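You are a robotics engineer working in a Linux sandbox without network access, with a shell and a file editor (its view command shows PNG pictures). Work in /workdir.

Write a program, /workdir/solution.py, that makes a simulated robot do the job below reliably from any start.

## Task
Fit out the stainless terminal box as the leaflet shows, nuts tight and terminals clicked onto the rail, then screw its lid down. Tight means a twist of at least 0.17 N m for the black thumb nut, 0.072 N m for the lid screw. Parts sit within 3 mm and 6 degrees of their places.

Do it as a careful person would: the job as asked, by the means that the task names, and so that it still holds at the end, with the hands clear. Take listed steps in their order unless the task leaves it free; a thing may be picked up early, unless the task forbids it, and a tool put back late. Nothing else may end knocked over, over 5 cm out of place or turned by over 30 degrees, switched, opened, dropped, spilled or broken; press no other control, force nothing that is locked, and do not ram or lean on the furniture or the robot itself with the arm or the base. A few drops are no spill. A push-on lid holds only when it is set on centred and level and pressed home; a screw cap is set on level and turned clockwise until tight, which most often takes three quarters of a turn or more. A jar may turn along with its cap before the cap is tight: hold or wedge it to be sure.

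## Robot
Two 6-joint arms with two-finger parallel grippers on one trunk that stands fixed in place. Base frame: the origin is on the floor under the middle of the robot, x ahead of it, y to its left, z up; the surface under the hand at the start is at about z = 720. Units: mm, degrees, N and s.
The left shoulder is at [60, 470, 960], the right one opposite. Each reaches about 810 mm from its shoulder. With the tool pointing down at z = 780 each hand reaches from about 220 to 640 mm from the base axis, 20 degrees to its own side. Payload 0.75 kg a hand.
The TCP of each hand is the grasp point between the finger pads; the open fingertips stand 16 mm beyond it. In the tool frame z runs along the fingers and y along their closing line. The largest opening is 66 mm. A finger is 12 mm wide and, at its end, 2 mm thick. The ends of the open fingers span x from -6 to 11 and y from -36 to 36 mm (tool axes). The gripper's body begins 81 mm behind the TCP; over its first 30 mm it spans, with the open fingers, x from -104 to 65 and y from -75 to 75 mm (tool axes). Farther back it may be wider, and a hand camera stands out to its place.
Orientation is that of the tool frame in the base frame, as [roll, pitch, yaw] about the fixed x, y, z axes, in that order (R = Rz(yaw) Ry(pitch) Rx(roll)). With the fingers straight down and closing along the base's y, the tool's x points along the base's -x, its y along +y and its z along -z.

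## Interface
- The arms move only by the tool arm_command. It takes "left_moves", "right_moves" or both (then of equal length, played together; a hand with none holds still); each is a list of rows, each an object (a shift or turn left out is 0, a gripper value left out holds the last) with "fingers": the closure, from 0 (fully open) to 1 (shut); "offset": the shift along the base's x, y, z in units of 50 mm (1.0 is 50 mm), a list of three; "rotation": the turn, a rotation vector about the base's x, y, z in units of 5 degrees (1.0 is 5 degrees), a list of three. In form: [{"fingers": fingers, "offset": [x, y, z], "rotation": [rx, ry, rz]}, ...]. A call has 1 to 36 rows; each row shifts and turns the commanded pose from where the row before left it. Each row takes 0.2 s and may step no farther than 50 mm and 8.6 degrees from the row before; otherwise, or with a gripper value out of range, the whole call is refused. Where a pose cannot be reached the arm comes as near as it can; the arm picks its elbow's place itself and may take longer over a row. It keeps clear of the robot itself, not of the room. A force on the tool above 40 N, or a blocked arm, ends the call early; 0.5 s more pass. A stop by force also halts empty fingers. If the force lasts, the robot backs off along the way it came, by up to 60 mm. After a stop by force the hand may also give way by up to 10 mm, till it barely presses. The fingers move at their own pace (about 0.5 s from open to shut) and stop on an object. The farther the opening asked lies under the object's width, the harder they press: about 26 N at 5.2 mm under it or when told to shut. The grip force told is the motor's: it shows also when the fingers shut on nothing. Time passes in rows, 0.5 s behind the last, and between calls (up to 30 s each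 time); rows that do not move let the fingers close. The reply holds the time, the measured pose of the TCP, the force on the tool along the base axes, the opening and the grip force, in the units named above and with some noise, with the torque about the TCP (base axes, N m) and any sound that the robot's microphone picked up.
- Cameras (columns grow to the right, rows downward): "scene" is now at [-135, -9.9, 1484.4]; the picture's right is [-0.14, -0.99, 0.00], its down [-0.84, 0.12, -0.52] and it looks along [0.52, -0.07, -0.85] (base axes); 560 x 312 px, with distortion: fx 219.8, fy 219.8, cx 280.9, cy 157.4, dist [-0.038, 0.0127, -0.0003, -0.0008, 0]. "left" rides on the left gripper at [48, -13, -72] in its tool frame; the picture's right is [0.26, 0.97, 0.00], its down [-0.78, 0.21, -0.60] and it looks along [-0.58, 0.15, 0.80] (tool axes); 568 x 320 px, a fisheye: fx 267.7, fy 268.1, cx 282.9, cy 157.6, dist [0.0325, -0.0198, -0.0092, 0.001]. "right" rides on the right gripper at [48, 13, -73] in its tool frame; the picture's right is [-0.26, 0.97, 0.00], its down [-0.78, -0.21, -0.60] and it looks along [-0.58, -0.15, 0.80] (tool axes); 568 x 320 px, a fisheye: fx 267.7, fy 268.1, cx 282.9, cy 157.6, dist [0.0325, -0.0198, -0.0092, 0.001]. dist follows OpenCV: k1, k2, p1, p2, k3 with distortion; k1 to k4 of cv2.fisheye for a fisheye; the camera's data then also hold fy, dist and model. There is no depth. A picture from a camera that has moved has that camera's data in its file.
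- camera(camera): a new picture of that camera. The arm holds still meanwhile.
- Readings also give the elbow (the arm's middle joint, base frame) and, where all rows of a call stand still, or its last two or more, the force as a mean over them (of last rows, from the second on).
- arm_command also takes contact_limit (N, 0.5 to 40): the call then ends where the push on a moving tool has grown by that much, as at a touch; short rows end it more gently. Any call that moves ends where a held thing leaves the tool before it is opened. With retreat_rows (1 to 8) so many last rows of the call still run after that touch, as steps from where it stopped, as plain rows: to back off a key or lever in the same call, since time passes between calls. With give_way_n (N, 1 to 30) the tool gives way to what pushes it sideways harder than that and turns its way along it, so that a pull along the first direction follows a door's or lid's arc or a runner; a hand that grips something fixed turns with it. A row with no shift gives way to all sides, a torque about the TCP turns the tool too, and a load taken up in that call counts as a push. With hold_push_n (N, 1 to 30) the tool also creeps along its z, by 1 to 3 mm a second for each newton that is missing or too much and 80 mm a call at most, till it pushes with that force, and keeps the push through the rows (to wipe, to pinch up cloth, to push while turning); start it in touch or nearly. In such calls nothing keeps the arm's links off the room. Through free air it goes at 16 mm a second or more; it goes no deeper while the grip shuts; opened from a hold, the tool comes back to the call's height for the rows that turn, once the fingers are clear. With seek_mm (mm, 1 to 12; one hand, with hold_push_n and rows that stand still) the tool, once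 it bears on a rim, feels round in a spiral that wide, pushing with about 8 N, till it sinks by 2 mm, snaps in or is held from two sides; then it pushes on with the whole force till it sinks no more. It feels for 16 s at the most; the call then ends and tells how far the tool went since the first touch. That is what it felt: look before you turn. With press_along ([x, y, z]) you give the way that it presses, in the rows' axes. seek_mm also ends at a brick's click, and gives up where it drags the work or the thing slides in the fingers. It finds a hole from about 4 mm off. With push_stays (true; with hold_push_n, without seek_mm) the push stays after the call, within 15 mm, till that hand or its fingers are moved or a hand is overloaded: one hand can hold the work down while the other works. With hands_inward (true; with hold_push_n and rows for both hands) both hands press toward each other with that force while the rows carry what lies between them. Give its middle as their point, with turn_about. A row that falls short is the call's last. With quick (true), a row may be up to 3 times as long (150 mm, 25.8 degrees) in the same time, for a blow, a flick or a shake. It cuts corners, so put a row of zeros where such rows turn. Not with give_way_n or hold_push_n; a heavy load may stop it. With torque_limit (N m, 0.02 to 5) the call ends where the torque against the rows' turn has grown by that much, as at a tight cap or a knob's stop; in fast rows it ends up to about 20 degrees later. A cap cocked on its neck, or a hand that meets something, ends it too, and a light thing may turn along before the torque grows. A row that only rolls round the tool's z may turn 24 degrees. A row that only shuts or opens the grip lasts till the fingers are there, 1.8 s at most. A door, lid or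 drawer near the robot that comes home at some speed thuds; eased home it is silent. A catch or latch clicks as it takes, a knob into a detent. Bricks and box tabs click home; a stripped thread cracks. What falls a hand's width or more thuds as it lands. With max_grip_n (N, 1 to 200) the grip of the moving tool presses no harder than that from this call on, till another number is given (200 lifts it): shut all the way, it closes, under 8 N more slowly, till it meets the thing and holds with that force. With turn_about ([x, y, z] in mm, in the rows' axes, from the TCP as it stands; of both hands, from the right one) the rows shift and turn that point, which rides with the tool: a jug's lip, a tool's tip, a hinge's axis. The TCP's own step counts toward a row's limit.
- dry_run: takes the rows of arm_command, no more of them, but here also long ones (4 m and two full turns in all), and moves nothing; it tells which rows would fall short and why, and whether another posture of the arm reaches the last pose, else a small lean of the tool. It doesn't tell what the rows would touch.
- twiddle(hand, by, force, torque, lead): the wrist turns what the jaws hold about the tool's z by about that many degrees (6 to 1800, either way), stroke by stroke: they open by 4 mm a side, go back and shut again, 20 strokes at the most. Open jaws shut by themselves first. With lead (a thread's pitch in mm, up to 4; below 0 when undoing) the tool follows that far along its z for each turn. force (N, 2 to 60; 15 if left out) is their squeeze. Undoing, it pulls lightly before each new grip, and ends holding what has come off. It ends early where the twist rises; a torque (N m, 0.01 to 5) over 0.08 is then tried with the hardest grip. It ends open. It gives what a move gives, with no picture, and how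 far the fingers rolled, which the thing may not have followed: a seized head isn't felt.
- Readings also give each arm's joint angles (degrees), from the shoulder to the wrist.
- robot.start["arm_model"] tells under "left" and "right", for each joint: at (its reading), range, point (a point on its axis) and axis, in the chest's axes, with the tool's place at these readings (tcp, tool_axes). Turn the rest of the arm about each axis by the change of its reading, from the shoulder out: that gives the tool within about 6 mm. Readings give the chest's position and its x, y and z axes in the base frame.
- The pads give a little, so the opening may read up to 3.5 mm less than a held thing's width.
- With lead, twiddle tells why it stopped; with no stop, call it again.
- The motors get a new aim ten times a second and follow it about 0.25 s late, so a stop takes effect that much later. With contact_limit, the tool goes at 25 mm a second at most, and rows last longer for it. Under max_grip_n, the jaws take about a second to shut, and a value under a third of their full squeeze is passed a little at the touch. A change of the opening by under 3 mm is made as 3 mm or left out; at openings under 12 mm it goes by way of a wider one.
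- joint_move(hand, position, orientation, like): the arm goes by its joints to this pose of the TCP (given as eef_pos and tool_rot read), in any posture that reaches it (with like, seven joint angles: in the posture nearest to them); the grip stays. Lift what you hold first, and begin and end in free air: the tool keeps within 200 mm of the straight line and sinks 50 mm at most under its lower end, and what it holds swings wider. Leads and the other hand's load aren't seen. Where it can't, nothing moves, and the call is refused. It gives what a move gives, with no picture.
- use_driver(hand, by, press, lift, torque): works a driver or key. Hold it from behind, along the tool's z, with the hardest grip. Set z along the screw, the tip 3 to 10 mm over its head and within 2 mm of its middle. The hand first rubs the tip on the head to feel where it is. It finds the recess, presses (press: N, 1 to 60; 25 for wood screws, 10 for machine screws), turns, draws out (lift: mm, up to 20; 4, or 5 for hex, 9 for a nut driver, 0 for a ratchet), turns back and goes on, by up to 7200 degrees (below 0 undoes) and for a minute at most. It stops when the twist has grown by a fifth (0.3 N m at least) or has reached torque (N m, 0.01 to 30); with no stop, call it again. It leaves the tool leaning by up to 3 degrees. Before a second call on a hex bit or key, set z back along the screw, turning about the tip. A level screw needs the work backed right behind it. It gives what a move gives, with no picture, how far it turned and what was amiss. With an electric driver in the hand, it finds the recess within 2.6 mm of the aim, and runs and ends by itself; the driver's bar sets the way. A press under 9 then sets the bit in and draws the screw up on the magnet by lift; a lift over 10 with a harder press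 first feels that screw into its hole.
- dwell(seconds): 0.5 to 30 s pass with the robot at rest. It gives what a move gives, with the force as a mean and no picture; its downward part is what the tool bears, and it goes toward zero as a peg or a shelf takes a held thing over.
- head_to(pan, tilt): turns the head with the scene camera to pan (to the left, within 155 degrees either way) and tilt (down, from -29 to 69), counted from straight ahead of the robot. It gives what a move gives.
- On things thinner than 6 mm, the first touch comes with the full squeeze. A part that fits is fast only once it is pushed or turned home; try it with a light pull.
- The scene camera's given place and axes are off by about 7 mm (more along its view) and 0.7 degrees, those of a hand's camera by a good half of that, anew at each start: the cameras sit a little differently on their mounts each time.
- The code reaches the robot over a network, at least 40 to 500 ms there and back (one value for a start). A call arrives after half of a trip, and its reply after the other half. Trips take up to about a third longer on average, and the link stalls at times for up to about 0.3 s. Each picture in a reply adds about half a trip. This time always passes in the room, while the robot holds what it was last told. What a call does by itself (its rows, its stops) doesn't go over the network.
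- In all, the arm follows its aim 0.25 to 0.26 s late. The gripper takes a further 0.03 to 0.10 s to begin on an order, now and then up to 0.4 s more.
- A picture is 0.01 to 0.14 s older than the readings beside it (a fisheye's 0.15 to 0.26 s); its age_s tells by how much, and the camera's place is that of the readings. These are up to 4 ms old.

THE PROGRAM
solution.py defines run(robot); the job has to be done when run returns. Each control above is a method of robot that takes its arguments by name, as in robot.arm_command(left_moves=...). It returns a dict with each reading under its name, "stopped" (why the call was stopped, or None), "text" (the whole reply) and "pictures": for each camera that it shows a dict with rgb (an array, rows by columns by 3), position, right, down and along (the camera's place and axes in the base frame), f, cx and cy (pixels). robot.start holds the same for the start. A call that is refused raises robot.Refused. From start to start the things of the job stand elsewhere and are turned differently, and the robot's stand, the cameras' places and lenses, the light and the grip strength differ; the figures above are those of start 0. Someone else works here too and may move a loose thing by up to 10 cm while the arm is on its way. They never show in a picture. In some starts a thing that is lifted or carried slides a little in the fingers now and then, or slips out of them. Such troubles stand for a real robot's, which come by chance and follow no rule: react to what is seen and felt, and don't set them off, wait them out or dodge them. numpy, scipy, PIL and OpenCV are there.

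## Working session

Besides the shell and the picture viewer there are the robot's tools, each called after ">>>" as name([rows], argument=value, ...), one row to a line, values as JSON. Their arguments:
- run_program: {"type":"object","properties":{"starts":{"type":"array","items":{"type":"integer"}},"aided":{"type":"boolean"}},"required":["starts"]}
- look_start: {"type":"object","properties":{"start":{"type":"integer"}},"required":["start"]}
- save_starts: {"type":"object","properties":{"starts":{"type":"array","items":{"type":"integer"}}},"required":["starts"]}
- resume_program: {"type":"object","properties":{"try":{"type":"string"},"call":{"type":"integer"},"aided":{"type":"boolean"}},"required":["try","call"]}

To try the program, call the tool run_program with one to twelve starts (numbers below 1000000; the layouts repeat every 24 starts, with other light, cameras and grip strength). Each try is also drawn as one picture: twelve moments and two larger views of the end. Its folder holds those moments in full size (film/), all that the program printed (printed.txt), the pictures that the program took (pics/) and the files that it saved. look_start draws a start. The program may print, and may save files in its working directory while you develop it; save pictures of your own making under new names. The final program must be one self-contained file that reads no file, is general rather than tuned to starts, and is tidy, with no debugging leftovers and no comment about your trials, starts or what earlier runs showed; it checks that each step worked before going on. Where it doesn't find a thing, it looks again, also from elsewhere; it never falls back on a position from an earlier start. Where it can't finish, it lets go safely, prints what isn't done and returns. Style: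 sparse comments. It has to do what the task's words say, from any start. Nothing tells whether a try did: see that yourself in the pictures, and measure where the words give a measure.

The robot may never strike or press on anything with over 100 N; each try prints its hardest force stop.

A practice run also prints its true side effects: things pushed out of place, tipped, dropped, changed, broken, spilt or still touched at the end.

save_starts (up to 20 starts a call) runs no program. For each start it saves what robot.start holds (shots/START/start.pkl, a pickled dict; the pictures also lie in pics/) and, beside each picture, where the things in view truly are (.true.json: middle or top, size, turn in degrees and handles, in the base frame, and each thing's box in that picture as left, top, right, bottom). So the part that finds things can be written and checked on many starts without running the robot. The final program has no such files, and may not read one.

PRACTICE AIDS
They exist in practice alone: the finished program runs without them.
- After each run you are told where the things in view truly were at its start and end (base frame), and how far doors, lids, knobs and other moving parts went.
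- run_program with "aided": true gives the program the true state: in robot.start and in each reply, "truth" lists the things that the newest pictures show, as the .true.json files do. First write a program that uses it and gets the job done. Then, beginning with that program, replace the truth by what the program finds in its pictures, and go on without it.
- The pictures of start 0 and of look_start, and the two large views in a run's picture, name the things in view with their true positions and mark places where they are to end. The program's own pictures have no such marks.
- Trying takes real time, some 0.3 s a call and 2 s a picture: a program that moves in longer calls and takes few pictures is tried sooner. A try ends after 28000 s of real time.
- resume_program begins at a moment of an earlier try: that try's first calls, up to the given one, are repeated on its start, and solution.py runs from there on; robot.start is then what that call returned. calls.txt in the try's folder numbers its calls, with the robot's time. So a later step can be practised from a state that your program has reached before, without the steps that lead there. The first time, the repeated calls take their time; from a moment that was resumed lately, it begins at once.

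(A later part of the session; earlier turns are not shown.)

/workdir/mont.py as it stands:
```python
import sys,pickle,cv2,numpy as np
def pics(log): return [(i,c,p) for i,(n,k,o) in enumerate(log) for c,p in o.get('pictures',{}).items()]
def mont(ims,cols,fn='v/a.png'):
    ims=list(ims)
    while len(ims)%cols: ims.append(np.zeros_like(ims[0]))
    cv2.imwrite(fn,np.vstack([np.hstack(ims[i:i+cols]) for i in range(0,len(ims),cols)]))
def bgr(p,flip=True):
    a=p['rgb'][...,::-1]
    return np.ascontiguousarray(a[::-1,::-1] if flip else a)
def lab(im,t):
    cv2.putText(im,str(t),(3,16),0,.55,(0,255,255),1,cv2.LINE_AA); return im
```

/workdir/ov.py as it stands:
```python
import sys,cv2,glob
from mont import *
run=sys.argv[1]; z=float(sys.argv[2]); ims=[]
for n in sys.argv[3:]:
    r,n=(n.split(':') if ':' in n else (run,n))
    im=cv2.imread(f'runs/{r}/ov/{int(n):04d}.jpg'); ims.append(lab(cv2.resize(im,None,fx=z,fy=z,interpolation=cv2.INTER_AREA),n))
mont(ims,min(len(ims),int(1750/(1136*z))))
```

```bash
cd /workdir && grep twist runs/017_start2/log.txt | sed -n '44,56p;76,82p;112,117p' | cut -c1-100; echo; grep twist runs/017_start3/log.txt | sed -n '46,50p;79,82p'| cut -c1-100; echo;  grep twist runs/017_start6/log.txt | sed -n '19,34p;64,67p'| cut -c1-100; grep "TRUE.*nut" runs/017_start2/log.txt | tail -4 | cut -c1-200; grep -h "heard" runs/017_start*/log.txt | sed 's/.*heard/heard/' | sort | uniq -c; tail -5 runs/017_start2/printed.txt
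```

```text
221 557    twist 0.096 lag6 0.64 w 21.4 g 33.3 tip [410.9 -21.2 756.4]
223 562    twist 0.081 lag6 0.48 w 21.5 g 33.6 tip [410.4 -22.1 755.7]
225 568    twist 0.011 lag6 0.48 w 21.4 g 33.1 tip [409.9 -22.3 756.0]
227 573    twist 0.157 lag6 0.67 w 21.4 g 32.7 tip [410.3 -22.1 755.9]
229 579    twist 0.485 lag6 1.18 w 21.4 g 32.9 tip [410.6 -21.4 757.1]
231 584    twist 0.003 lag6 0.57 w 21.7 g 32.8 tip [411.7 -19.0 756.5]
233 590    twist 0.092 lag6 0.68 w 22.0 g 33.1 tip [410.9 -20.5 756.6]
235 595    twist 0.124 lag6 0.74 w 22.1 g 32.7 tip [410.9 -21.4 757.3]
237 601    twist 0.144 lag6 0.84 w 22.1 g 33.2 tip [411.0 -19.9 756.9]
239 606    twist 0.208 lag6 0.88 w 20.9 g 32.9 tip [414.3 -14.5 755.9]
241 612    twist 0.146 lag6 0.63 w 22.2 g 32.9 tip [411.5 -20.2 756.3]
243 617    twist 0.116 lag6 0.60 w 22.2 g 33.0 tip [411.2 -19.7 757.3]
245 623    twist 0.194 lag6 0.84 w 20.9 g 33.2 tip [414.1 -14.7 755.6]
285 732    twist 0.136 lag6 0.91 w 21.4 g 32.7 tip [413.9 -15.9 756.9]
287 738    twist 0.196 lag6 0.79 w 22.6 g 32.5 tip [411.5 -20.7 756.7]
289 744    twist 0.148 lag6 0.81 w 21.4 g 33.1 tip [413.5 -15.8 755.8]
291 749    twist 0.139 lag6 0.68 w 21.1 g 33.6 tip [413.8 -15.8 756.4]
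302 768    twist 0.208 lag6 0.95 w 22.6 g 32.9 tip [411.3 -21.5 756.9]
306 775    twist 0.141 lag6 0.70 w 21.4 g 33.1 tip [413.9 -16.1 756.6]
310 783    twist 0.156 lag6 0.41 w 20.8 g 32.4 tip [414.2 -15.6 756.3]
370 949    twist 0.086 lag6 0.55 w 21.7 g 32.6 tip [413.5 -16.6 756.5]
372 954    twist 0.083 lag6 0.76 w 21.5 g 32.5 tip [413.5 -16.1 756.3]
374 960    twist 0.070 lag6 0.66 w 22.1 g 32.7 tip [413.2 -16.8 756.6]
376 965    twist 0.054 lag6 0.66 w 21.8 g 32.9 tip [413.0 -16.4 757.1]
378 971    twist 0.036 lag6 0.76 w 21.7 g 32.8 tip [413.2 -16.0 756.3]
380 976    twist 0.037 lag6 0.43 w 21.4 g 33.0 tip [413.5 -15.9 756.6]

213 529    twist 0.042 lag6 0.62 w 21.2 g 33.5 tip [472.0 121.3 755.4]
215 534    twist 0.058 lag6 0.55 w 21.4 g 32.5 tip [471.3 119.9 756.3]
217 540    twist 0.311 lag6 0.88 w 21.2 g 32.6 tip [471.4 119.8 755.7]
219 545    twist 0.471 lag6 1.36 w 22.9 g 33.1 tip [471.7 120.9 757.0]
221 550    twist 0.437 lag6 1.05 w 22.9 g 33.0 tip [472.2 121.2 756.7]
318 806    twist 0.066 lag6 0.68 w 21.4 g 32.8 tip [469.5 -35.4 755.3]
320 812    twist 0.097 lag6 0.57 w 22.7 g 33.2 tip [469.1 -36.1 755.0]
322 819    twist 0.668 lag6 1.80 w 21.4 g 33.4 tip [470.4 -34.3 756.1]
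324 826    twist 0.603 lag6 1.44 w 21.4 g 32.9 tip [469.4 -35.8 754.2]

189 431    twist 0.122 lag6 0.53 w 21.6 g 22.4 tip [468.0 124.2 755.7]
194 440    twist 0.115 lag6 0.31 w 21.6 g 21.9 tip [467.5 122.6 756.9]
199 448    twist 0.200 lag6 0.17 w 21.6 g 22.2 tip [467.6 122.9 755.7]
204 462    twist 0.358 lag6 0.76 w 22.8 g 21.8 tip [467.5 122.8 756.3]
209 470    twist 0.082 lag6 0.26 w 21.6 g 21.7 tip [468.1 124.4 754.9]
214 479    twist 0.075 lag6 0.54 w 21.6 g 22.8 tip [467.7 123.4 755.1]
219 487    twist 0.104 lag6 0.46 w 21.6 g 21.8 tip [467.9 123.8 753.7]
224 496    twist 0.144 lag6 0.35 w 21.6 g 21.9 tip [467.8 123.1 755.0]
229 505    twist 0.212 lag6 0.41 w 21.6 g 21.4 tip [467.9 123.9 753.8]
233 512    twist 0.280 lag6 0.24 w 21.6 g 22.0 tip [467.6 123.3 755.0]
238 521    twist 0.621 lag6 1.23 w 21.6 g 22.1 tip [467.5 122.8 755.1]
243 530    twist 0.214 lag6 0.28 w 21.6 g 22.2 tip [468.2 124.5 752.8]
248 538    twist 0.308 lag6 0.49 w 21.6 g 22.0 tip [467.6 123.2 755.1]
253 546    twist 0.111 lag6 -0.07 w 21.6 g 21.9 tip [468.0 124.3 753.5]
258 555    twist 0.366 lag6 0.34 w 21.6 g 22.1 tip [467.4 122.6 755.5]
260 561    twist 0.529 lag6 0.81 w 21.6 g 22.2 tip [467.6 122.6 755.7]
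356 822    twist 0.097 lag6 0.71 w 22.3 g 22.3 tip [464.3 -30.8 756.8]
358 829    twist 0.027 lag6 0.34 w 21.8 g 21.9 tip [463.8 -31.1 754.3]
360 835    twist 0.161 lag6 0.76 w 23.0 g 22.0 tip [464.1 -30.9 753.7]
362 842    twist 0.183 lag6 0.36 w 23.0 g 21.6 tip [463.3 -31.7 753.1]
117 284   TRUE ing plate [414 -99 739] y-90 t0 | inal rail [414 -100 749] y-90 t0 | thumb nut [416 -23 791] y125 t0
119 287   TRUE ing plate [414 -99 739] y-90 t0 | inal rail [414 -100 749] y-90 t0 | thumb nut [415 -22 770] y126 t0
127 307   TRUE ing plate [414 -99 739] y-90 t0 | inal rail [414 -100 749] y-90 t0 | thumb nut [415 -23 754] y124 t0
297 759   TRUE ing plate [415 -99 739] y-91 t0 | inal rail [416 -100 749] y-90 t0 | thumb nut [416 -23 748] y75 t0
     17 heard: snap
the mounting plate is not where it was
the thumb nut does not get tight
ENDED: SystemExit('time limit')
calls 380 pics 33 robot 976s real 1151s cpu 68s
```

```bash
cd /workdir && sed -n '/STEP start_screw/,/^173 /p' runs/017_start4/log.txt | grep -v "TRUE\|  line\|STATE" | cut -c1-170 | head -90
```

```text
61 163 STEP start_screw (-108, 63)
61 163  PICK lid screw [464 -147 723] right cost 15.2 lean -18 w 8 final False square True
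64 189   go r [30 50 66 19 70 -113] [-1.1 -1.1 -2.2 0.0 0.4 -0.1]
65 189   look r 1.4s fing 0.97/0/167 lid s 0.72/1/55 screw 0.95/1/23 box 0.89/22/171 lid 0.66/3/205 rail 0.67/23/124 blue  0.96/1/100 cable 0.93/2/75 white 0.91/10/84 lid
66 193    jaws 19.0 -> 18.9 0.0N
67 194    settle True [0.5 -1.2 -0.4 -0.1 -0.0 -0.1]
72 200    settle False [-0.3 -1.5 0.9 -1.4 -0.6 0.3]
73 202    jaws 0.0 -> 7.8 32.7N
74 203  SET [324 93 724] lean -19
75 211   go r [69 60 51 -13 56 46] [0.6 0.3 0.3 -0.2 -0.2 0.2]
76 211   look r 0.5s lid s 0.63/1/37 rail 0.69/7/98 box 0.92/11/155 lid 0.74/13/110 mount 0.86/11/222 inhand [-0.9 0.4 1.3 0.2 -2.4 0.1]
77 213    settle True [-1.1 -0.4 -0.8 -0.2 -0.1 -0.0]
80 217    jaws 19.0 -> 18.9 0.1N
81 219  PICK lid screw [330 98 723] left cost 8.4 lean -34 w 8 final True square True
83 233   go l [-71 40 91 38 62 -121] [-1.5 2.4 -2.8 0.8 0.2 0.0]
84 233   look l 0.6s fing 0.98/1/169 lid s 0.52/1/54 rail 0.50/1/81 box 0.85/5/253 lid 0.55/4/165 mount 0.93/5/261 thumb 0.78/4/99 
85 236    jaws 19.0 -> 18.6 0.0N
86 238    settle True [-0.4 -1.2 0.6 -0.2 -0.2 -0.3]
87 239    settle True [0.4 -0.4 0.7 -0.0 -0.1 -0.0]
88 241    jaws 0.0 -> 7.8 33.0N
90 250   go l [-20 37 95 -72 41 -68] [0.6 2.4 -1.0 0.0 -0.1 0.2]
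91 250   look l 0.5s lid s 0.51/5/34 lid 0.85/3/244 rail 0.70/8/238 white 0.99/1/31 inhand [0.3 0.4 -0.3 0.6 5.1 0.2]
92 252    settle True [0.1 -0.1 0.7 -0.1 -0.4 -0.0]
93 252   look l 0.5s lid s 0.57/1/43 lid 0.85/4/219 rail 0.66/4/221 inhand [0.1 0.4 -0.0 0.7 4.0 0.2]
93 252    settle True [-0.0 0.3 1.2 1.1 -0.2 0.0]
97 259   lower to 8.0: False h 11.9 [0.5 -1.6 11.9 0.1 -0.0 -0.1]
98 263   wiggle (2.5, 2.0, 2, array([0., 0., 0., 0., 0., 0.])): h 12.0 [-0.7 -0.8 12.0 0.2 -0.0 -0.4]
101 267   lower to 8.0: False h 11.6 [0.3 -2.0 11.6 0.1 0.1 -0.1]
102 272   wiggle (4.5, 2.0, 3, array([0., 0., 0., 0., 0., 0.])): h 11.9 [-0.4 -0.9 11.9 0.0 0.1 -0.4]
105 276   lower to 8.0: False h 11.4 [0.6 -1.4 11.4 -0.3 0.1 -0.1]
106 277    settle True [-1.2 -0.6 -1.9 0.1 0.4 -0.3]
107 277   look l 0.4s lid s 0.38/2/45 lid 0.87/2/217 rail 0.71/3/202 inhand [0.5 0.5 -0.7 0.6 1.5 0.2]
111 283    settle False [-1.7 -1.0 0.3 1.8 0.9 -1.2]
115 288   lower to 8.0: False h 12.0 [1.1 -2.0 12.0 -0.2 -0.1 0.2]
116 292   wiggle (2.5, 2.0, 2, array([0., 0., 0., 0., 0., 0.])): h 12.3 [0.0 -0.7 12.3 -0.1 0.0 -0.1]
119 296   lower to 8.0: False h 11.1 [0.6 -2.6 11.1 -0.2 -0.2 0.1]
120 302   wiggle (4.5, 2.0, 3, array([0., 0., 0., 0., 0., 0.])): h 11.3 [-1.2 0.2 11.3 0.0 -0.2 -0.2]
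123 306   lower to 8.0: False h 10.8 [1.5 -1.0 10.8 -0.5 -0.6 0.3]
124 307    settle True [0.5 -0.8 1.3 -0.1 0.1 -0.2]
125 307   look l 0.5s lid s 0.51/9/45 lid 0.88/2/228 rail 0.73/2/203 inhand [-2.1 0.6 -1.5 0.2 -0.6 0.1]
127 310    settle True [0.5 -0.2 0.3 1.4 0.7 -0.4]
132 316   lower to 8.0: False h 8.9 [1.2 -1.4 8.9 0.7 1.1 0.3]
133 321   wiggle (2.5, 2.0, 2, array([0., 0., 0., 0., 0., 0.])): h 9.3 [-1.0 -0.2 9.3 -0.0 0.1 -0.0]
135 323   lower to 8.0: True h 8.7 [1.3 -1.2 8.7 0.2 -0.7 0.5]
138 327   lower to 0.0: False h 7.5 [1.7 -2.9 7.5 -0.2 -0.7 0.3]
139 331   wiggle (1.5, 2.0, 2, array([0., 0., 0., 0., 0., 0.])): h 7.1 [-1.0 -1.0 7.1 -0.1 0.0 0.0]
144 338   lower to 0.0: True h 0.6 [0.2 -3.2 0.6 0.9 -0.4 0.2]
145 339    jaws 15.0 -> 14.9 0.1N
146 341 DONE start_screw (-108, 63) lags [-0.18 0.12 0.14 0.17 0.16 0.01] [-0.04 -0.12 -0.28 0.24 -0.00 -0.33]
146 341 STEP tighten_screw (-108, 63)
146 341  STROKE left cost 0.8 span 180 lean 0
147 346   go l [-34 50 52 0 78 -140] [0.6 1.4 1.7 0.1 -0.5 0.2]
148 346   look l 0.3s box 0.84/4/33 lid 0.83/2/167 mount 0.98/1/22 rail 0.68/2/203 
150 350    settle True [0.3 0.7 -0.0 -0.2 -0.4 0.2]
151 356    twist 0.060 lag6 0.53 w 7.8 g 33.1 tip [529.2 154.6 797.6]
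152 362    settle True [-1.0 -0.3 0.0 -0.2 -0.0 -0.1]
153 368    twist 0.090 lag6 0.66 w 0.0 g 25.9 tip [532.3 159.1 797.9]
155 375   look l 0.3s box 0.88/3/23 lid 0.78/1/121 rail 0.51/1/60 
156 377    settle True [-0.4 0.1 1.1 0.2 -0.2 0.0]
157 383    twist 0.080 lag6 0.32 w 0.0 g 25.7 tip [529.8 154.2 797.6]
159 390   look l 0.2s box 0.86/3/37 lid 0.77/1/120 rail 0.50/1/54 
162 394    settle False [1.1 -1.1 1.8 -0.0 -0.0 0.0]
163 400    twist 0.111 lag6 0.29 w 0.0 g 25.6 tip [528.1 149.8 797.5]
165 406   look l 0.2s box 0.77/2/51 lid 0.79/4/114 rail 0.43/1/52 
168 411    settle False [2.6 2.9 2.4 -0.2 -0.6 0.4]
169 412   TEXT arm_command stopped in row 1 (left hand): the force on the tool passed its limit at 40 N (the readings are from after the stop); the commanded pose is now 
169 412 TROUBLE in tighten_screw : stopped in row 1 (left hand): the force on the tool passed its limit at 40 N (the readings are from after the stop); the commanded pose
170 413   TEXT arm_command None stops so far: 1, the hardest at 40 N
170 413    jaws 8.0 -> 8.1 0.0N
171 415   TEXT arm_command None stops so far: 1, the hardest at 40 N
172 416   TEXT joint_move None stops so far: 1, the hardest at 40 N
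172 416 STEP tighten_screw (-108, 63)
172 416  STROKE left cost 0.8 span 180 lean 0
173 419   TEXT arm_command None stops so far: 1, the hardest at 40 N
```

```bash
cd /workdir && sed -n '/^33[0-9] /,/^352 /p' runs/017_start11/log.txt | grep -v "  line\|STATE" | sed 's/ing plate[^|]*|//; s/inal rail[^|]*|//' | cut -c1-200 | tail -22; echo; sed -n '/^27[7-9] /,/^292 /p' runs/017_start18/log.txt | grep -v "TRUE\|  line\|STATE" | cut -c1-170; python ov.py 017_start4 0.5 93 107 125 148 155 159
```

```text
331 793   go r [45 56 49 17 60 130] [-1.3 -2.0 0.3 -0.2 -0.1 -0.2]
332 793   TRUE    terminal [464 40 759] y-90 t0 |  terminal [464 27 759] y-90 t0 |  terminal [464 11 802] y-90 t0 |  terminal [464 53 759] y90 t0
332 793   look r 0.5s box 0.77/3/158 grey  0.87/1/138 mount 0.91/2/170 rail 0.91/4/161 grey  0.93/2/100 grey  0.64/10/95 green 0.92/2/85 inhand [0.5 -0.0 -1.5 0.3 0.3 0.1]
336 799    settle False [-2.8 -2.3 -6.4 -0.1 0.4 0.0]
338 802    settle True [-0.3 0.3 -0.8 0.3 0.1 0.2]
339 802   TRUE    terminal [464 40 759] y-90 t0 |  terminal [464 27 759] y-90 t0 |  terminal [464 9 767] y-90 t0 |  terminal [464 53 759] y90 t0
339 802   look r 0.4s box 0.77/5/132 grey  0.86/1/142 mount 0.95/4/147 rail 0.91/3/168 grey  0.93/2/101 grey  0.56/4/96 green 0.90/1/46 inhand [0.4 -0.1 -1.6 0.3 -0.2 0.1]
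341 805    settle True [0.6 -0.4 -1.2 -0.4 -0.2 0.0]
342 807   lower to 1.5: True h 0.3 [-1.1 -6.6 0.3 -0.5 0.3 0.0]
342 807   lower to 0.5: True h 0.3 [-1.1 -6.6 0.3 -0.5 0.3 0.0]
346 811   TEXT arm_command None heard: snap
346 811    settle True [-0.5 -0.5 -0.0 0.9 -0.5 -0.3]
347 811   TRUE    terminal [465 39 759] y-90 t0 |  terminal [465 26 759] y-91 t0 |  terminal [464 13 759] y-90 t1 |  terminal [465 52 759] y89 t0
347 811   look r 0.4s box 0.77/2/115 grey  0.92/1/104 mount 0.97/4/142 rail 0.84/6/174 grey  0.60/2/102 grey ! 0.46/1/96 green! 0.49/3/55 inhand [-0.0 -0.1 -1.7 0.3 -1.2 0.1]
352 821   press (10, 14, 18, 23): False

277 538   look l 0.4s fing 0.75/1/170 box 0.92/10/265 grey  0.97/4/131 mount 0.98/7/154 rail 0.85/4/96 lid 0.98/4/64 grey  0.84/5/98 green 0.70/5/105 
277 538 DONE fit_terminal 2 lags [0.12 0.20 -0.25 -0.12 0.36 0.20] [-0.02 0.40 -0.28 -0.02 0.06 -0.11]
277 538 STEP fit_terminal 3
277 538  PICK grey terminal [411 -424 726] right cost 33.3 lean -30 w 34 final False square False
279 553   go r [-11 31 109 32 60 -139] [-1.5 2.1 -1.8 0.1 0.2 0.1]
280 553   look r 0.9s fing 0.99/0/170 grey  0.79/1/156 drive 0.79/4/108 screw 1.00/2/24 box 0.65/2/192 blue  0.88/1/57 red t 0.99/1/99 cable 0.82/1/37 cable 0.92/1/86 whi
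281 556    jaws 45.2 -> 44.8 0.1N
282 557    settle True [-1.4 1.4 -0.1 0.1 0.2 0.3]
283 558    settle True [-0.5 -0.4 0.6 0.2 0.2 0.4]
284 560    jaws 0.0 -> 26.9 32.9N
285 560  SET [312 135 726] lean -30
285 560 TROUBLE in go : no free way for the arm
288 564    jaws 0.0 -> 26.9 32.5N
288 564  SET [312 135 726] lean -30
288 564 TROUBLE in go : no free way for the arm
291 567    jaws 0.0 -> 26.9 32.7N
291 567  SET [311 73 726] lean -30
292 575   go r [58 49 74 38 43 -76] [-1.4 1.4 1.9 -0.2 0.0 0.4]
```

View /workdir/v/a.png

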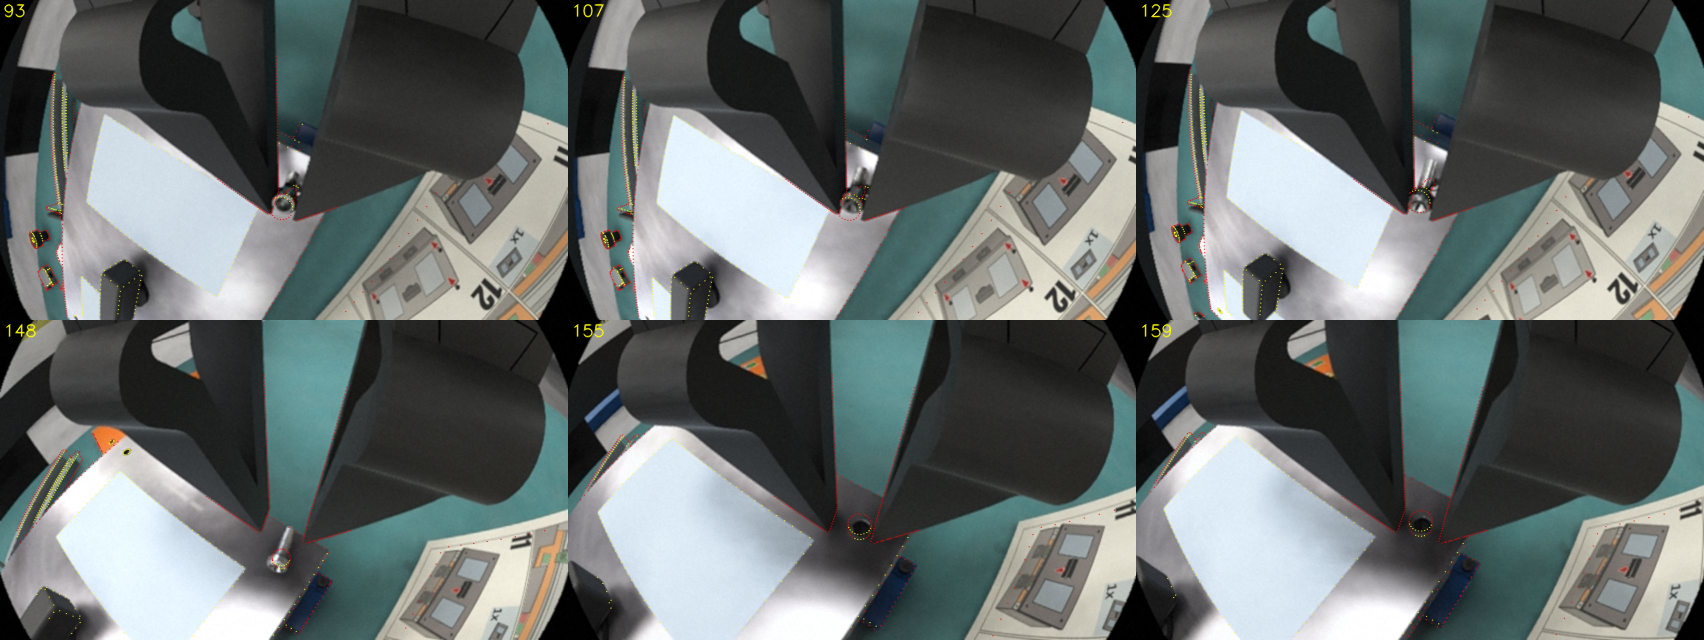

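```bash
cd /workdir && wc -l src/*.py && cat src/a_geom.py src/b_kin.py src/c_parts.py
```

```text
  182 src/a_geom.py
   71 src/b_kin.py
  135 src/c_parts.py
  115 src/d_belief.py
  237 src/e_arm.py
  319 src/f_see.py
  175 src/g_scene.py
  244 src/h_plan.py
  240 src/i_hand.py
  239 src/j_job.py
 1957 total
from functools import cached_property, lru_cache, partial

import cv2
import numpy as np
from scipy import ndimage
from scipy.spatial import ConvexHull
from scipy.spatial.transform import Rotation

TABLE = 720.0
EX, EY, EZ = np.eye(3)


# ---------------------------------------------------------------- poses

def unit(v):
    v = np.asarray(v, float)
    return v / np.maximum(np.linalg.norm(v, axis=-1, keepdims=True), 1e-12)


def turn(v):
    """Rotation matrix of a rotation vector in degrees."""
    return cv2.Rodrigues(np.radians(np.asarray(v, float)))[0]


def turn_of(R):
    return Rotation.from_matrix(R).as_rotvec(degrees=True)


def pose(p=(0, 0, 0), R=None):
    T = np.eye(4)
    T[:3, 3] = p
    if R is not None:
        T[:3, :3] = R
    return T


def shift(x=0.0, y=0.0, z=0.0):
    return pose((x, y, z))


def spin(x=0.0, y=0.0, z=0.0):
    return pose(R=turn((x, y, z)))


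def inv(T):
    return pose(-T[:3, :3].T @ T[:3, 3], T[:3, :3].T)


def apply(T, P):
    return np.asarray(P, float) @ T[:3, :3].T + T[:3, 3]


def nudge(T, d):
    """Shift by d[:3] and turn by d[3:] about the pose's own origin, in base axes."""
    return pose(T[:3, 3] + d[:3], turn(d[3:]) @ T[:3, :3])


def gap(A, B):
    """The nudge that takes B to A."""
    return np.r_[A[:3, 3] - B[:3, 3], turn_of(A[:3, :3] @ B[:3, :3].T)]


def heading(v):
    return np.degrees(np.arctan2(v[1], v[0]))


def wrap(a, period=360.0):
    return (a + period / 2) % period - period / 2


# ---------------------------------------------------------------- solids

class Solid:
    """A convex body with its sharp edges; round ones also know their axis."""

    def __init__(self, points, edges=()):
        self.points = np.asarray(points, float)
        self.edges = np.asarray(edges, int).reshape(-1, 2)
        self.barrel = None
        planes = ConvexHull(self.points).equations
        self.planes = planes[np.unique(planes.round(4) + 0.0, axis=0, return_index=True)[1]]


def arrange(points, axes):
    return np.asarray(points, float)[..., [axes.index(a) for a in "xyz"]]


def prism(outline, lo, hi, axes="xyz"):
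    n = len(outline)
    points = [(u, v, w) for w in (lo, hi) for u, v in outline]
    edges = [e for i in range(n) for e in ((i, (i + 1) % n), (n + i, n + (i + 1) % n), (i, n + i))]
    return Solid(arrange(points, axes), edges)


def block(x0, x1, y0, y1, z0, z1):
    return prism([(x0, y0), (x1, y0), (x1, y1), (x0, y1)], z0, z1)


def circle(u, v, r, n=16):
    a = (np.arange(n) + 0.5) * 2 * np.pi / n
    r = r * (1 + 3.3 / n ** 2)
    return np.c_[u + r * np.cos(a), v + r * np.sin(a)]


def cylinder(u, v, r, lo, hi, axes="xyz", n=16):
    s = prism(circle(u, v, r, n), lo, hi, axes)
    s.edges = s.edges[np.abs(s.edges[:, 0] - s.edges[:, 1]) != n]
    s.barrel = (arrange((u, v, lo), axes), arrange((u, v, hi), axes), r)
    return s


def decal(outline, w, axes="xyz"):
    return arrange([(u, v, w) for u, v in outline], axes)


def rect(u0, u1, v0, v1):
    return [(u0, v0), (u1, v0), (u1, v1), (u0, v1)]


class Model:
    """A rigid part: convex solids, flat marks on them, and points along all its edges."""

    def __init__(self, solids, marks=(), step=2.0):
        self.solids = solids
        self.planes = np.concatenate([s.planes for s in solids])
        self.first = np.cumsum([0] + [len(s.planes) for s in solids[:-1]])
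        self.corners = np.concatenate([s.points for s in solids])
        self.middle = (self.corners.min(0) + self.corners.max(0)) / 2
        self.radius = np.linalg.norm(self.corners - self.middle, axis=1).max()
        lines = [(s.points[a], s.points[b], True) for s in solids for a, b in s.edges]
        lines += [(p[i - 1], p[i], False) for p in marks for i in range(len(p))]
        ends = np.array([l[:2] for l in lines]).reshape(-1, 2, 3)
        count = np.maximum(1, np.linalg.norm(ends[:, 1] - ends[:, 0], axis=1) // step).astype(int)
        line = np.repeat(np.arange(len(lines)), count)
        frac = np.concatenate([(np.arange(c) + 0.5) / c for c in count] + [[]])
        along = ends[line, 1] - ends[line, 0]
        P, T = ends[line, 0] + along * frac[:, None], unit(along)
        keep = ~np.array([l[2] for l in lines], bool)[line] | self.creased(P, T)
        self.P, self.T = P[keep], T[keep]

    def depth(self, P):
        """Signed distance to the surface, negative inside (a lower bound outside)."""
        d = P @ self.planes[:, :3].T + self.planes[:, 3]
        return np.maximum.reduceat(d, self.first, axis=1).min(1)

    def creased(self, P, T):
        u = unit(np.cross(T, (0.31, 0.57, 0.76)))
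        v = np.cross(T, u)
        inside = sum((self.depth(P + 0.05 * (np.cos(a) * u + np.sin(a) * v)) < 0).astype(int)
                     for a in np.arange(24) * np.pi / 12)
        return (inside != 12) & (inside != 24)

    def entry(self, eye, rays):
        """How far along each ray the part begins (inf: missed)."""
        out = np.full(len(rays), np.inf)
        to = self.middle - eye
        near = np.linalg.norm(np.cross(unit(rays), to), axis=1) < self.radius
        if near.any():
            slope = rays[near] @ self.planes[:, :3].T
            slope[np.abs(slope) < 1e-9] = 1e-9
            t = -(self.planes[:, :3] @ eye + self.planes[:, 3]) / slope
            t_in = np.maximum.reduceat(np.where(slope < 0, t, 0), self.first, axis=1)
            t_out = np.minimum.reduceat(np.where(slope > 0, t, np.inf), self.first, axis=1)
            out[near] = np.where(t_in < t_out - 1e-4, t_in, np.inf).min(1)
        return out

    def limbs(self, eye):
        """Points on the outlines of the round solids, as seen from eye."""
        P, T = [np.zeros((0, 3))], [np.zeros((0, 3))]
        for s in self.solids:
            if s.barrel:
                a, b, r = s.barrel
                axis = unit(b - a)
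                e = eye - a - axis * ((eye - a) @ axis)
                c = r / max(np.linalg.norm(e), 1e-6)
                if c < 0.5:
                    n = int(min(12, max(1, np.linalg.norm(b - a) // 1.5)))
                    for side in (-1, 1):
                        out = c * unit(e) + side * np.sqrt(1 - c * c) * np.cross(axis, unit(e))
                        P.append(a + r * out + np.outer((np.arange(n) + 0.5) / n, b - a))
                        T.append(np.tile(axis, (n, 1)))
        return np.concatenate(P), np.concatenate(T)


# ---------------------------------------------------------------- arm kinematics, in the shoulder's frame

UPPER_ARM, FOREARM, HAND = np.array([59.55, 0.0, 300.0]), 300.0, 199.8
CRANK = np.degrees(np.arctan2(UPPER_ARM[0], UPPER_ARM[2]))
JOINT_AXES = (2, 1, 1, 2, 1, 2)
JOINT_LOW = np.array([-110, -60, CRANK + 14, -125, 16, -166])
JOINT_HIGH = np.array([110, 67, 150, 125, 119, 166])


def rotations(axis, degrees):
    a = np.radians(degrees)
    R = np.zeros(np.shape(a) + (3, 3))
    i, j = (axis + 1) % 3, (axis + 2) % 3
    R[..., axis, axis] = 1
    R[..., i, i] = R[..., j, j] = np.cos(a)
    R[..., j, i] = np.sin(a)
    R[..., i, j] = -R[..., j, i]
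    return R


def chain(q):
    """Tool pose, joint axes and points on them, for any stack of joint angles."""
    R, p = np.eye(3), np.zeros(q.shape[:-1] + (3,))
    axes, points = [], []
    for j, link in enumerate((0 * EZ, UPPER_ARM, FOREARM * EZ, 0 * EZ, 0 * EZ, HAND * EZ)):
        R = R @ rotations(JOINT_AXES[j], q[..., j])
        axes.append(R[..., JOINT_AXES[j]])
        points.append(p)
        p = p + R @ link
    T = np.zeros(q.shape[:-1] + (4, 4))
    T[..., :3, :3], T[..., :3, 3], T[..., 3, 3] = R, p, 1
    return T, np.stack(axes, -2), np.stack(points, -2)


def forward(q):
    return chain(q)[0]


def backward(T):
    """Joint angles, elbow up, for any stack of tool poses; the elbow's is nan out of reach."""
    R = T[..., :3, :3]
    w = T[..., :3, 3] - HAND * R[..., 2]
    r, a = np.hypot(w[..., 0], w[..., 1]), np.linalg.norm(UPPER_ARM)
    c = (r ** 2 + w[..., 2] ** 2 - a ** 2 - FOREARM ** 2) / (2 * a * FOREARM)
    bend = np.arccos(np.clip(c, -1, 1))
    waist = np.degrees(np.arctan2(w[..., 1], w[..., 0]))
    shoulder = np.degrees(np.arctan2(r, w[..., 2]) - np.arctan2(FOREARM * np.sin(bend), a + FOREARM * np.cos(bend))) - CRANK
    elbow = np.degrees(bend) + CRANK
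    M = np.swapaxes(rotations(2, waist) @ rotations(1, shoulder + elbow), -1, -2) @ R
    wrist = np.degrees([np.arctan2(M[..., 1, 2], M[..., 0, 2]), np.arccos(np.clip(M[..., 2, 2], -1, 1)),
                        np.arctan2(M[..., 2, 1], -M[..., 2, 0])])
    return np.stack([waist, shoulder, np.where(c <= 1, elbow, np.nan), *wrist], -1)


def joint_jacobian(q):
    """Nudge of the tool per degree of each joint."""
    T, axes, points = chain(q)
    return np.r_[np.radians(np.cross(axes, T[:3, 3] - points)).T, axes.T]


def within_range(q, slack=0.0):
    return ((q > JOINT_LOW - slack) & (q < JOINT_HIGH + slack)).all(-1)


def refine(q, T, sigma):
    """Rounded joint readings made finer by a reading of the tool's pose."""
    w = 1 / np.repeat(sigma, 3)
    A = np.r_[joint_jacobian(q) * w[:, None], np.eye(6) / 0.04]
    return q + np.linalg.lstsq(A, np.r_[gap(T, forward(q)) * w, np.zeros(6)], rcond=None)[0]


# ---------------------------------------------------------------- the parts, each in its own frame

SIGNS = (-1, 1)
HALF_TURN = [np.eye(4), spin(z=180)]
ANY_TURN = [spin(z=a) for a in range(0, 360, 15)]


class Grasp:
    """A tool pose in a part's frame; a square one meets two parallel faces, a final one will do for fitting."""

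    def __init__(self, tool, width, cost, final, square):
        self.tool, self.width, self.cost, self.final, self.square = tool, width, cost, final, square
        self.opening = min(65, width + 11)


def grip(point, axis, width, cost=0.0, depths=(0,), final=True, leans=range(0, 360, 10), down=None, aside=0.0):
    """Grasps that shut along one axis of a part, the tips at or past a point, with any lean about that axis."""
    y = np.asarray(axis, float)
    z = (-EZ if abs(y[2]) < 0.5 else -EX) if down is None else down
    return [Grasp(pose(point + along * d, np.c_[np.cross(side * y, along), side * y, along]) @ inv(pose(TIP + aside * EX)),
                  width, cost + 0.25 * (max(depths) - d), final, down is None)
            for along in (turn(y * lean) @ z for lean in leans) for side in SIGNS for d in depths]


def low_grip(x, y, floor, width, cost=0.0):
    """Grasps from above, across y, whose lower corner comes down to a level at (x, y)."""
    grasps = grip((x, y, 0), EY, width, cost, leans=range(-55, 60, 5))
    for g in grasps:
        slope = g.tool[2, 0]
        g.tool = g.tool @ shift(x=np.sign(slope) * np.interp(abs(slope), (0.2, 0.5, 0.7), (0, 3.8, 5.5)))
        g.tool[2, 3] += floor + 5 * abs(slope) - apply(g.tool, TIP)[2]
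    return grasps


class Kind:
    def __init__(self, name, model, rests=((0, 0, 0),), twins=HALF_TURN[:1], grips=(), mass=0.01, spot=None, margin=0):
        self.name, self.model, self.twins, self.mass, self.spot, self.margin = name, model, twins, mass, spot, margin
        self.rests = [self.resting(turn(r)) for r in rests]
        self.grasps = sum(grips, [])

    def resting(self, R):
        middle = R @ self.model.middle
        return pose((-middle[0], -middle[1], -(self.model.corners @ R[2]).min()), R)

    def nearest_rest(self, T):
        """The pose into which the part settles on the table from about T."""
        up = max(((rest @ twin)[2, :3] for rest in self.rests for twin in self.twins), key=lambda u: u @ T[2, :3])
        tilt = np.cross(T[:3, :3] @ up, EZ)
        R = turn(unit(tilt) * np.degrees(np.arccos(min(1, up @ T[2, :3])))) @ T[:3, :3]
        return shift(*apply(T, self.model.middle)[:2], TABLE) @ self.resting(R)


TIP = np.array([3.85, 0.0, 15.3])
BENCH = (-520, 600, -265, 290)
STUDS = [(-78, 0), (78, 0)]
LID_HOLES = [(-108, 63), (108, -63), (108, 63), (-108, -63)]
NOTCHES = (-45, 45)
BOX_TOP, POST_TOP, STUD_TOP, NOTCH_FLOOR = 73.5, 9.0, 30.0, 39.4
PLATE_TOP, RAIL_FLOOR, RAIL_TOP, LID_SEAT, LID_THICKNESS = 12.0, 13.5, 27.0, 66.0, 10.5
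ROW = ["green", "grey", "grey", "grey", "blue", "blue", "red", "green", "white"]
ROW_PITCH = 13.0


def box_model():
    solids = [block(-120, 120, -75, 75, 0, 2), block(-120, 120, 73.5, 75, 0, BOX_TOP),
              block(-120, 120, -75, -73.5, 0, NOTCH_FLOOR), block(-30, 30, -75, -73.5, NOTCH_FLOOR, BOX_TOP)]
    for a in SIGNS:
        solids += [block(a * 120, a * 118.5, -75, 75, 0, BOX_TOP), block(a * 60, a * 120, -75, -73.5, NOTCH_FLOOR, BOX_TOP),
                   cylinder(a * 78, 0, 3, POST_TOP, STUD_TOP, n=8), cylinder(a * 78, 0, 4.8, 2, POST_TOP, n=8)]
        for b in SIGNS:
            solids += [block(a * 99.3, a * 116.7, b * 54.3, b * 71.7, 60, BOX_TOP),
                       block(a * 121, a * 132.5, b * 45.4, b * 87.5, 0, 13.2), block(a * 90.4, a * 121, b * 76, b * 87.5, 0, 13.2)]
    return Model(solids, [decal(circle(x, y, 2.5, 12), BOX_TOP) for x, y in LID_HOLES], 3)


def rail_model():
    solids = [block(-92, 92, -11.6, 11.6, 0, 1.5), block(-62, -59, -17.2, 17.2, 15, 34)]
    for a in SIGNS:
        solids += [block(-92, 92, a * 11.6, a * 13.1, 0, 13.5), block(-92, 92, a * 11.6, a * 17.5, 13.5, 15)]
    return Model(solids, [decal(circle(x, y, 3.5), 1.5) for x, y in STUDS], 3)


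def leaflet_model():
    up, back = np.array([0.53, 0.848]), np.array([2.0, 0.0])
    cuts = np.linspace(0, 297, 9)
    return Model([prism([a * up, b * up, b * up + back, a * up + back], -210, 210, "xzy") for a, b in zip(cuts, cuts[1:])], step=12)


BOX = Kind("box", box_model())
LEAFLET = Kind("leaflet", leaflet_model(), margin=10)
STRIP = Kind("screw strip", Model([block(-72, 72, -12, 12, 0, 12.5), Solid(block(-92, 92, -11, 11, 0, 7).points)], step=4))
STAND = Kind("driver stand", Model([block(-16, 16, -16, 16, 6, 78), block(-25, 25, -17, 17, 0, 6), Solid(cylinder(0, 0, 5, 78, 108, n=8).points),
                                    Solid(cylinder(0, 0, 17, 108, 228, n=8).points)], step=4), margin=5)
PLATE = Kind(
    "mounting plate",
    Model([block(-94, 94, -50, 50, 0, 3), block(-35, 35, 33.7, 45.9, 3, 20)],
          [decal(circle(x, y, 3.5), 3) for x, y in STUDS] + [decal(rect(-58.8, 58.8, -40, -28), 3)], 3),
    grips=[grip((x, 39.8, 9), EY, 12, abs(x) / 10, leans=range(-45, 50, 5)) for x in (-20, 0, 20)],
    mass=0.15, spot=((0, -34, 3), 0))
RAIL = Kind(
    "rail", rail_model(),
    grips=[grip((x, 0, 8), EY, 35, abs(x) / 10, leans=range(-50, 55, 5)) for x in (-20, 0, 20)]
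    + [grip((-60.5, 0, 18), EX, 3, 4, final=False, leans=range(-50, 55, 5))],
    mass=0.06, spot=((-60.5, 0, 29), 2))
LID = Kind(
    "lid",
    Model([block(-124, 124, -79, 79, 0, 10.5), block(-23, 23, -7.5, 7.5, 16, 35.6)],
          [decal(circle(x, y, 2.7), 10.5) for x, y in LID_HOLES] + [decal(rect(a * 35, a * 95.5, -52.2, 52.2), 10.5) for a in SIGNS], 4),
    twins=HALF_TURN, mass=0.3,
    grips=[grip((0, 0, 21), EY, 15, leans=range(-50, 55, 5)), grip((0, 0, 22), EX, 46, 1, leans=range(-50, 55, 5))])
TERMINAL = Kind(
    "terminal",
    Model([prism([(-24, 5), (24, 5), (24, 25), (16, 33), (-16, 33), (-24, 25)], -6, 6, "yzx")]
          + [block(-6, 6, a * 24, a * 18.1, 0, 5) for a in SIGNS], step=1.5),
    rests=[(0, 90, 0), (0, 0, 0), (0, 180, 0), (90, 0, 0)], twins=HALF_TURN,
    grips=[grip((0, 0, 14), EY, 48, depths=(0, 2.5)),
           grip((0, 0, 19), EZ, 28, 1, (2.5,), False), grip((0, 0, 19), EX, 12, 1, (3,), False, range(0, 360, 30))])
NUT = Kind(
    "thumb nut", Model([cylinder(0, 0, 12, 16, 28, n=24), cylinder(0, 0, 7, 0, 16)], [decal(circle(0, 0, 3.2), 28)], 1.5),
    rests=[(0, 0, 0), (0, 90, 0), (0, 180, 0)], twins=ANY_TURN,
    grips=[grip((0, 0, 22), EY, 24, depths=(3,))])
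ENTRY = Kind(
    "cable entry",
    Model([block(-19, 19, -9, 0, 0, 23.6), block(-14.5, 14.5, 0, 4, 0, 33.6), block(-19, 19, 4, 13, 0, 33.6),
           cylinder(0, 12, 8, -14, -9, "xzy", n=12)], step=1.5),
    rests=[(0, 0, 0), (-90, 0, 0), (0, 90, 0), (0, 180, 0)],
    grips=[grip((0, -0.5, 14), EY, 27, depths=(2,)),
           grip((0, 6, 16), EX, 38, 1, (2,), False)])
SCREW = Kind(
    "lid screw", Model([cylinder(0, 0, 4, 0, 4, n=12), cylinder(0, 0, 2, -17.5, 0, n=8)], step=1),
    rests=[(0, 83.5, 0)], twins=ANY_TURN, mass=0.002,
    grips=[grip((0, 0, 2), EY, 8, depths=(d,), leans=range(0, 360, 5), aside=a) for a, d in ((-2.4, 2.8), (0, 3.3), (2.4, 2.8))])
NUT_TURNING, SCREW_TURNING = low_grip(0, 0, 22, 24), low_grip(0, 0, 0.8, 8)
```

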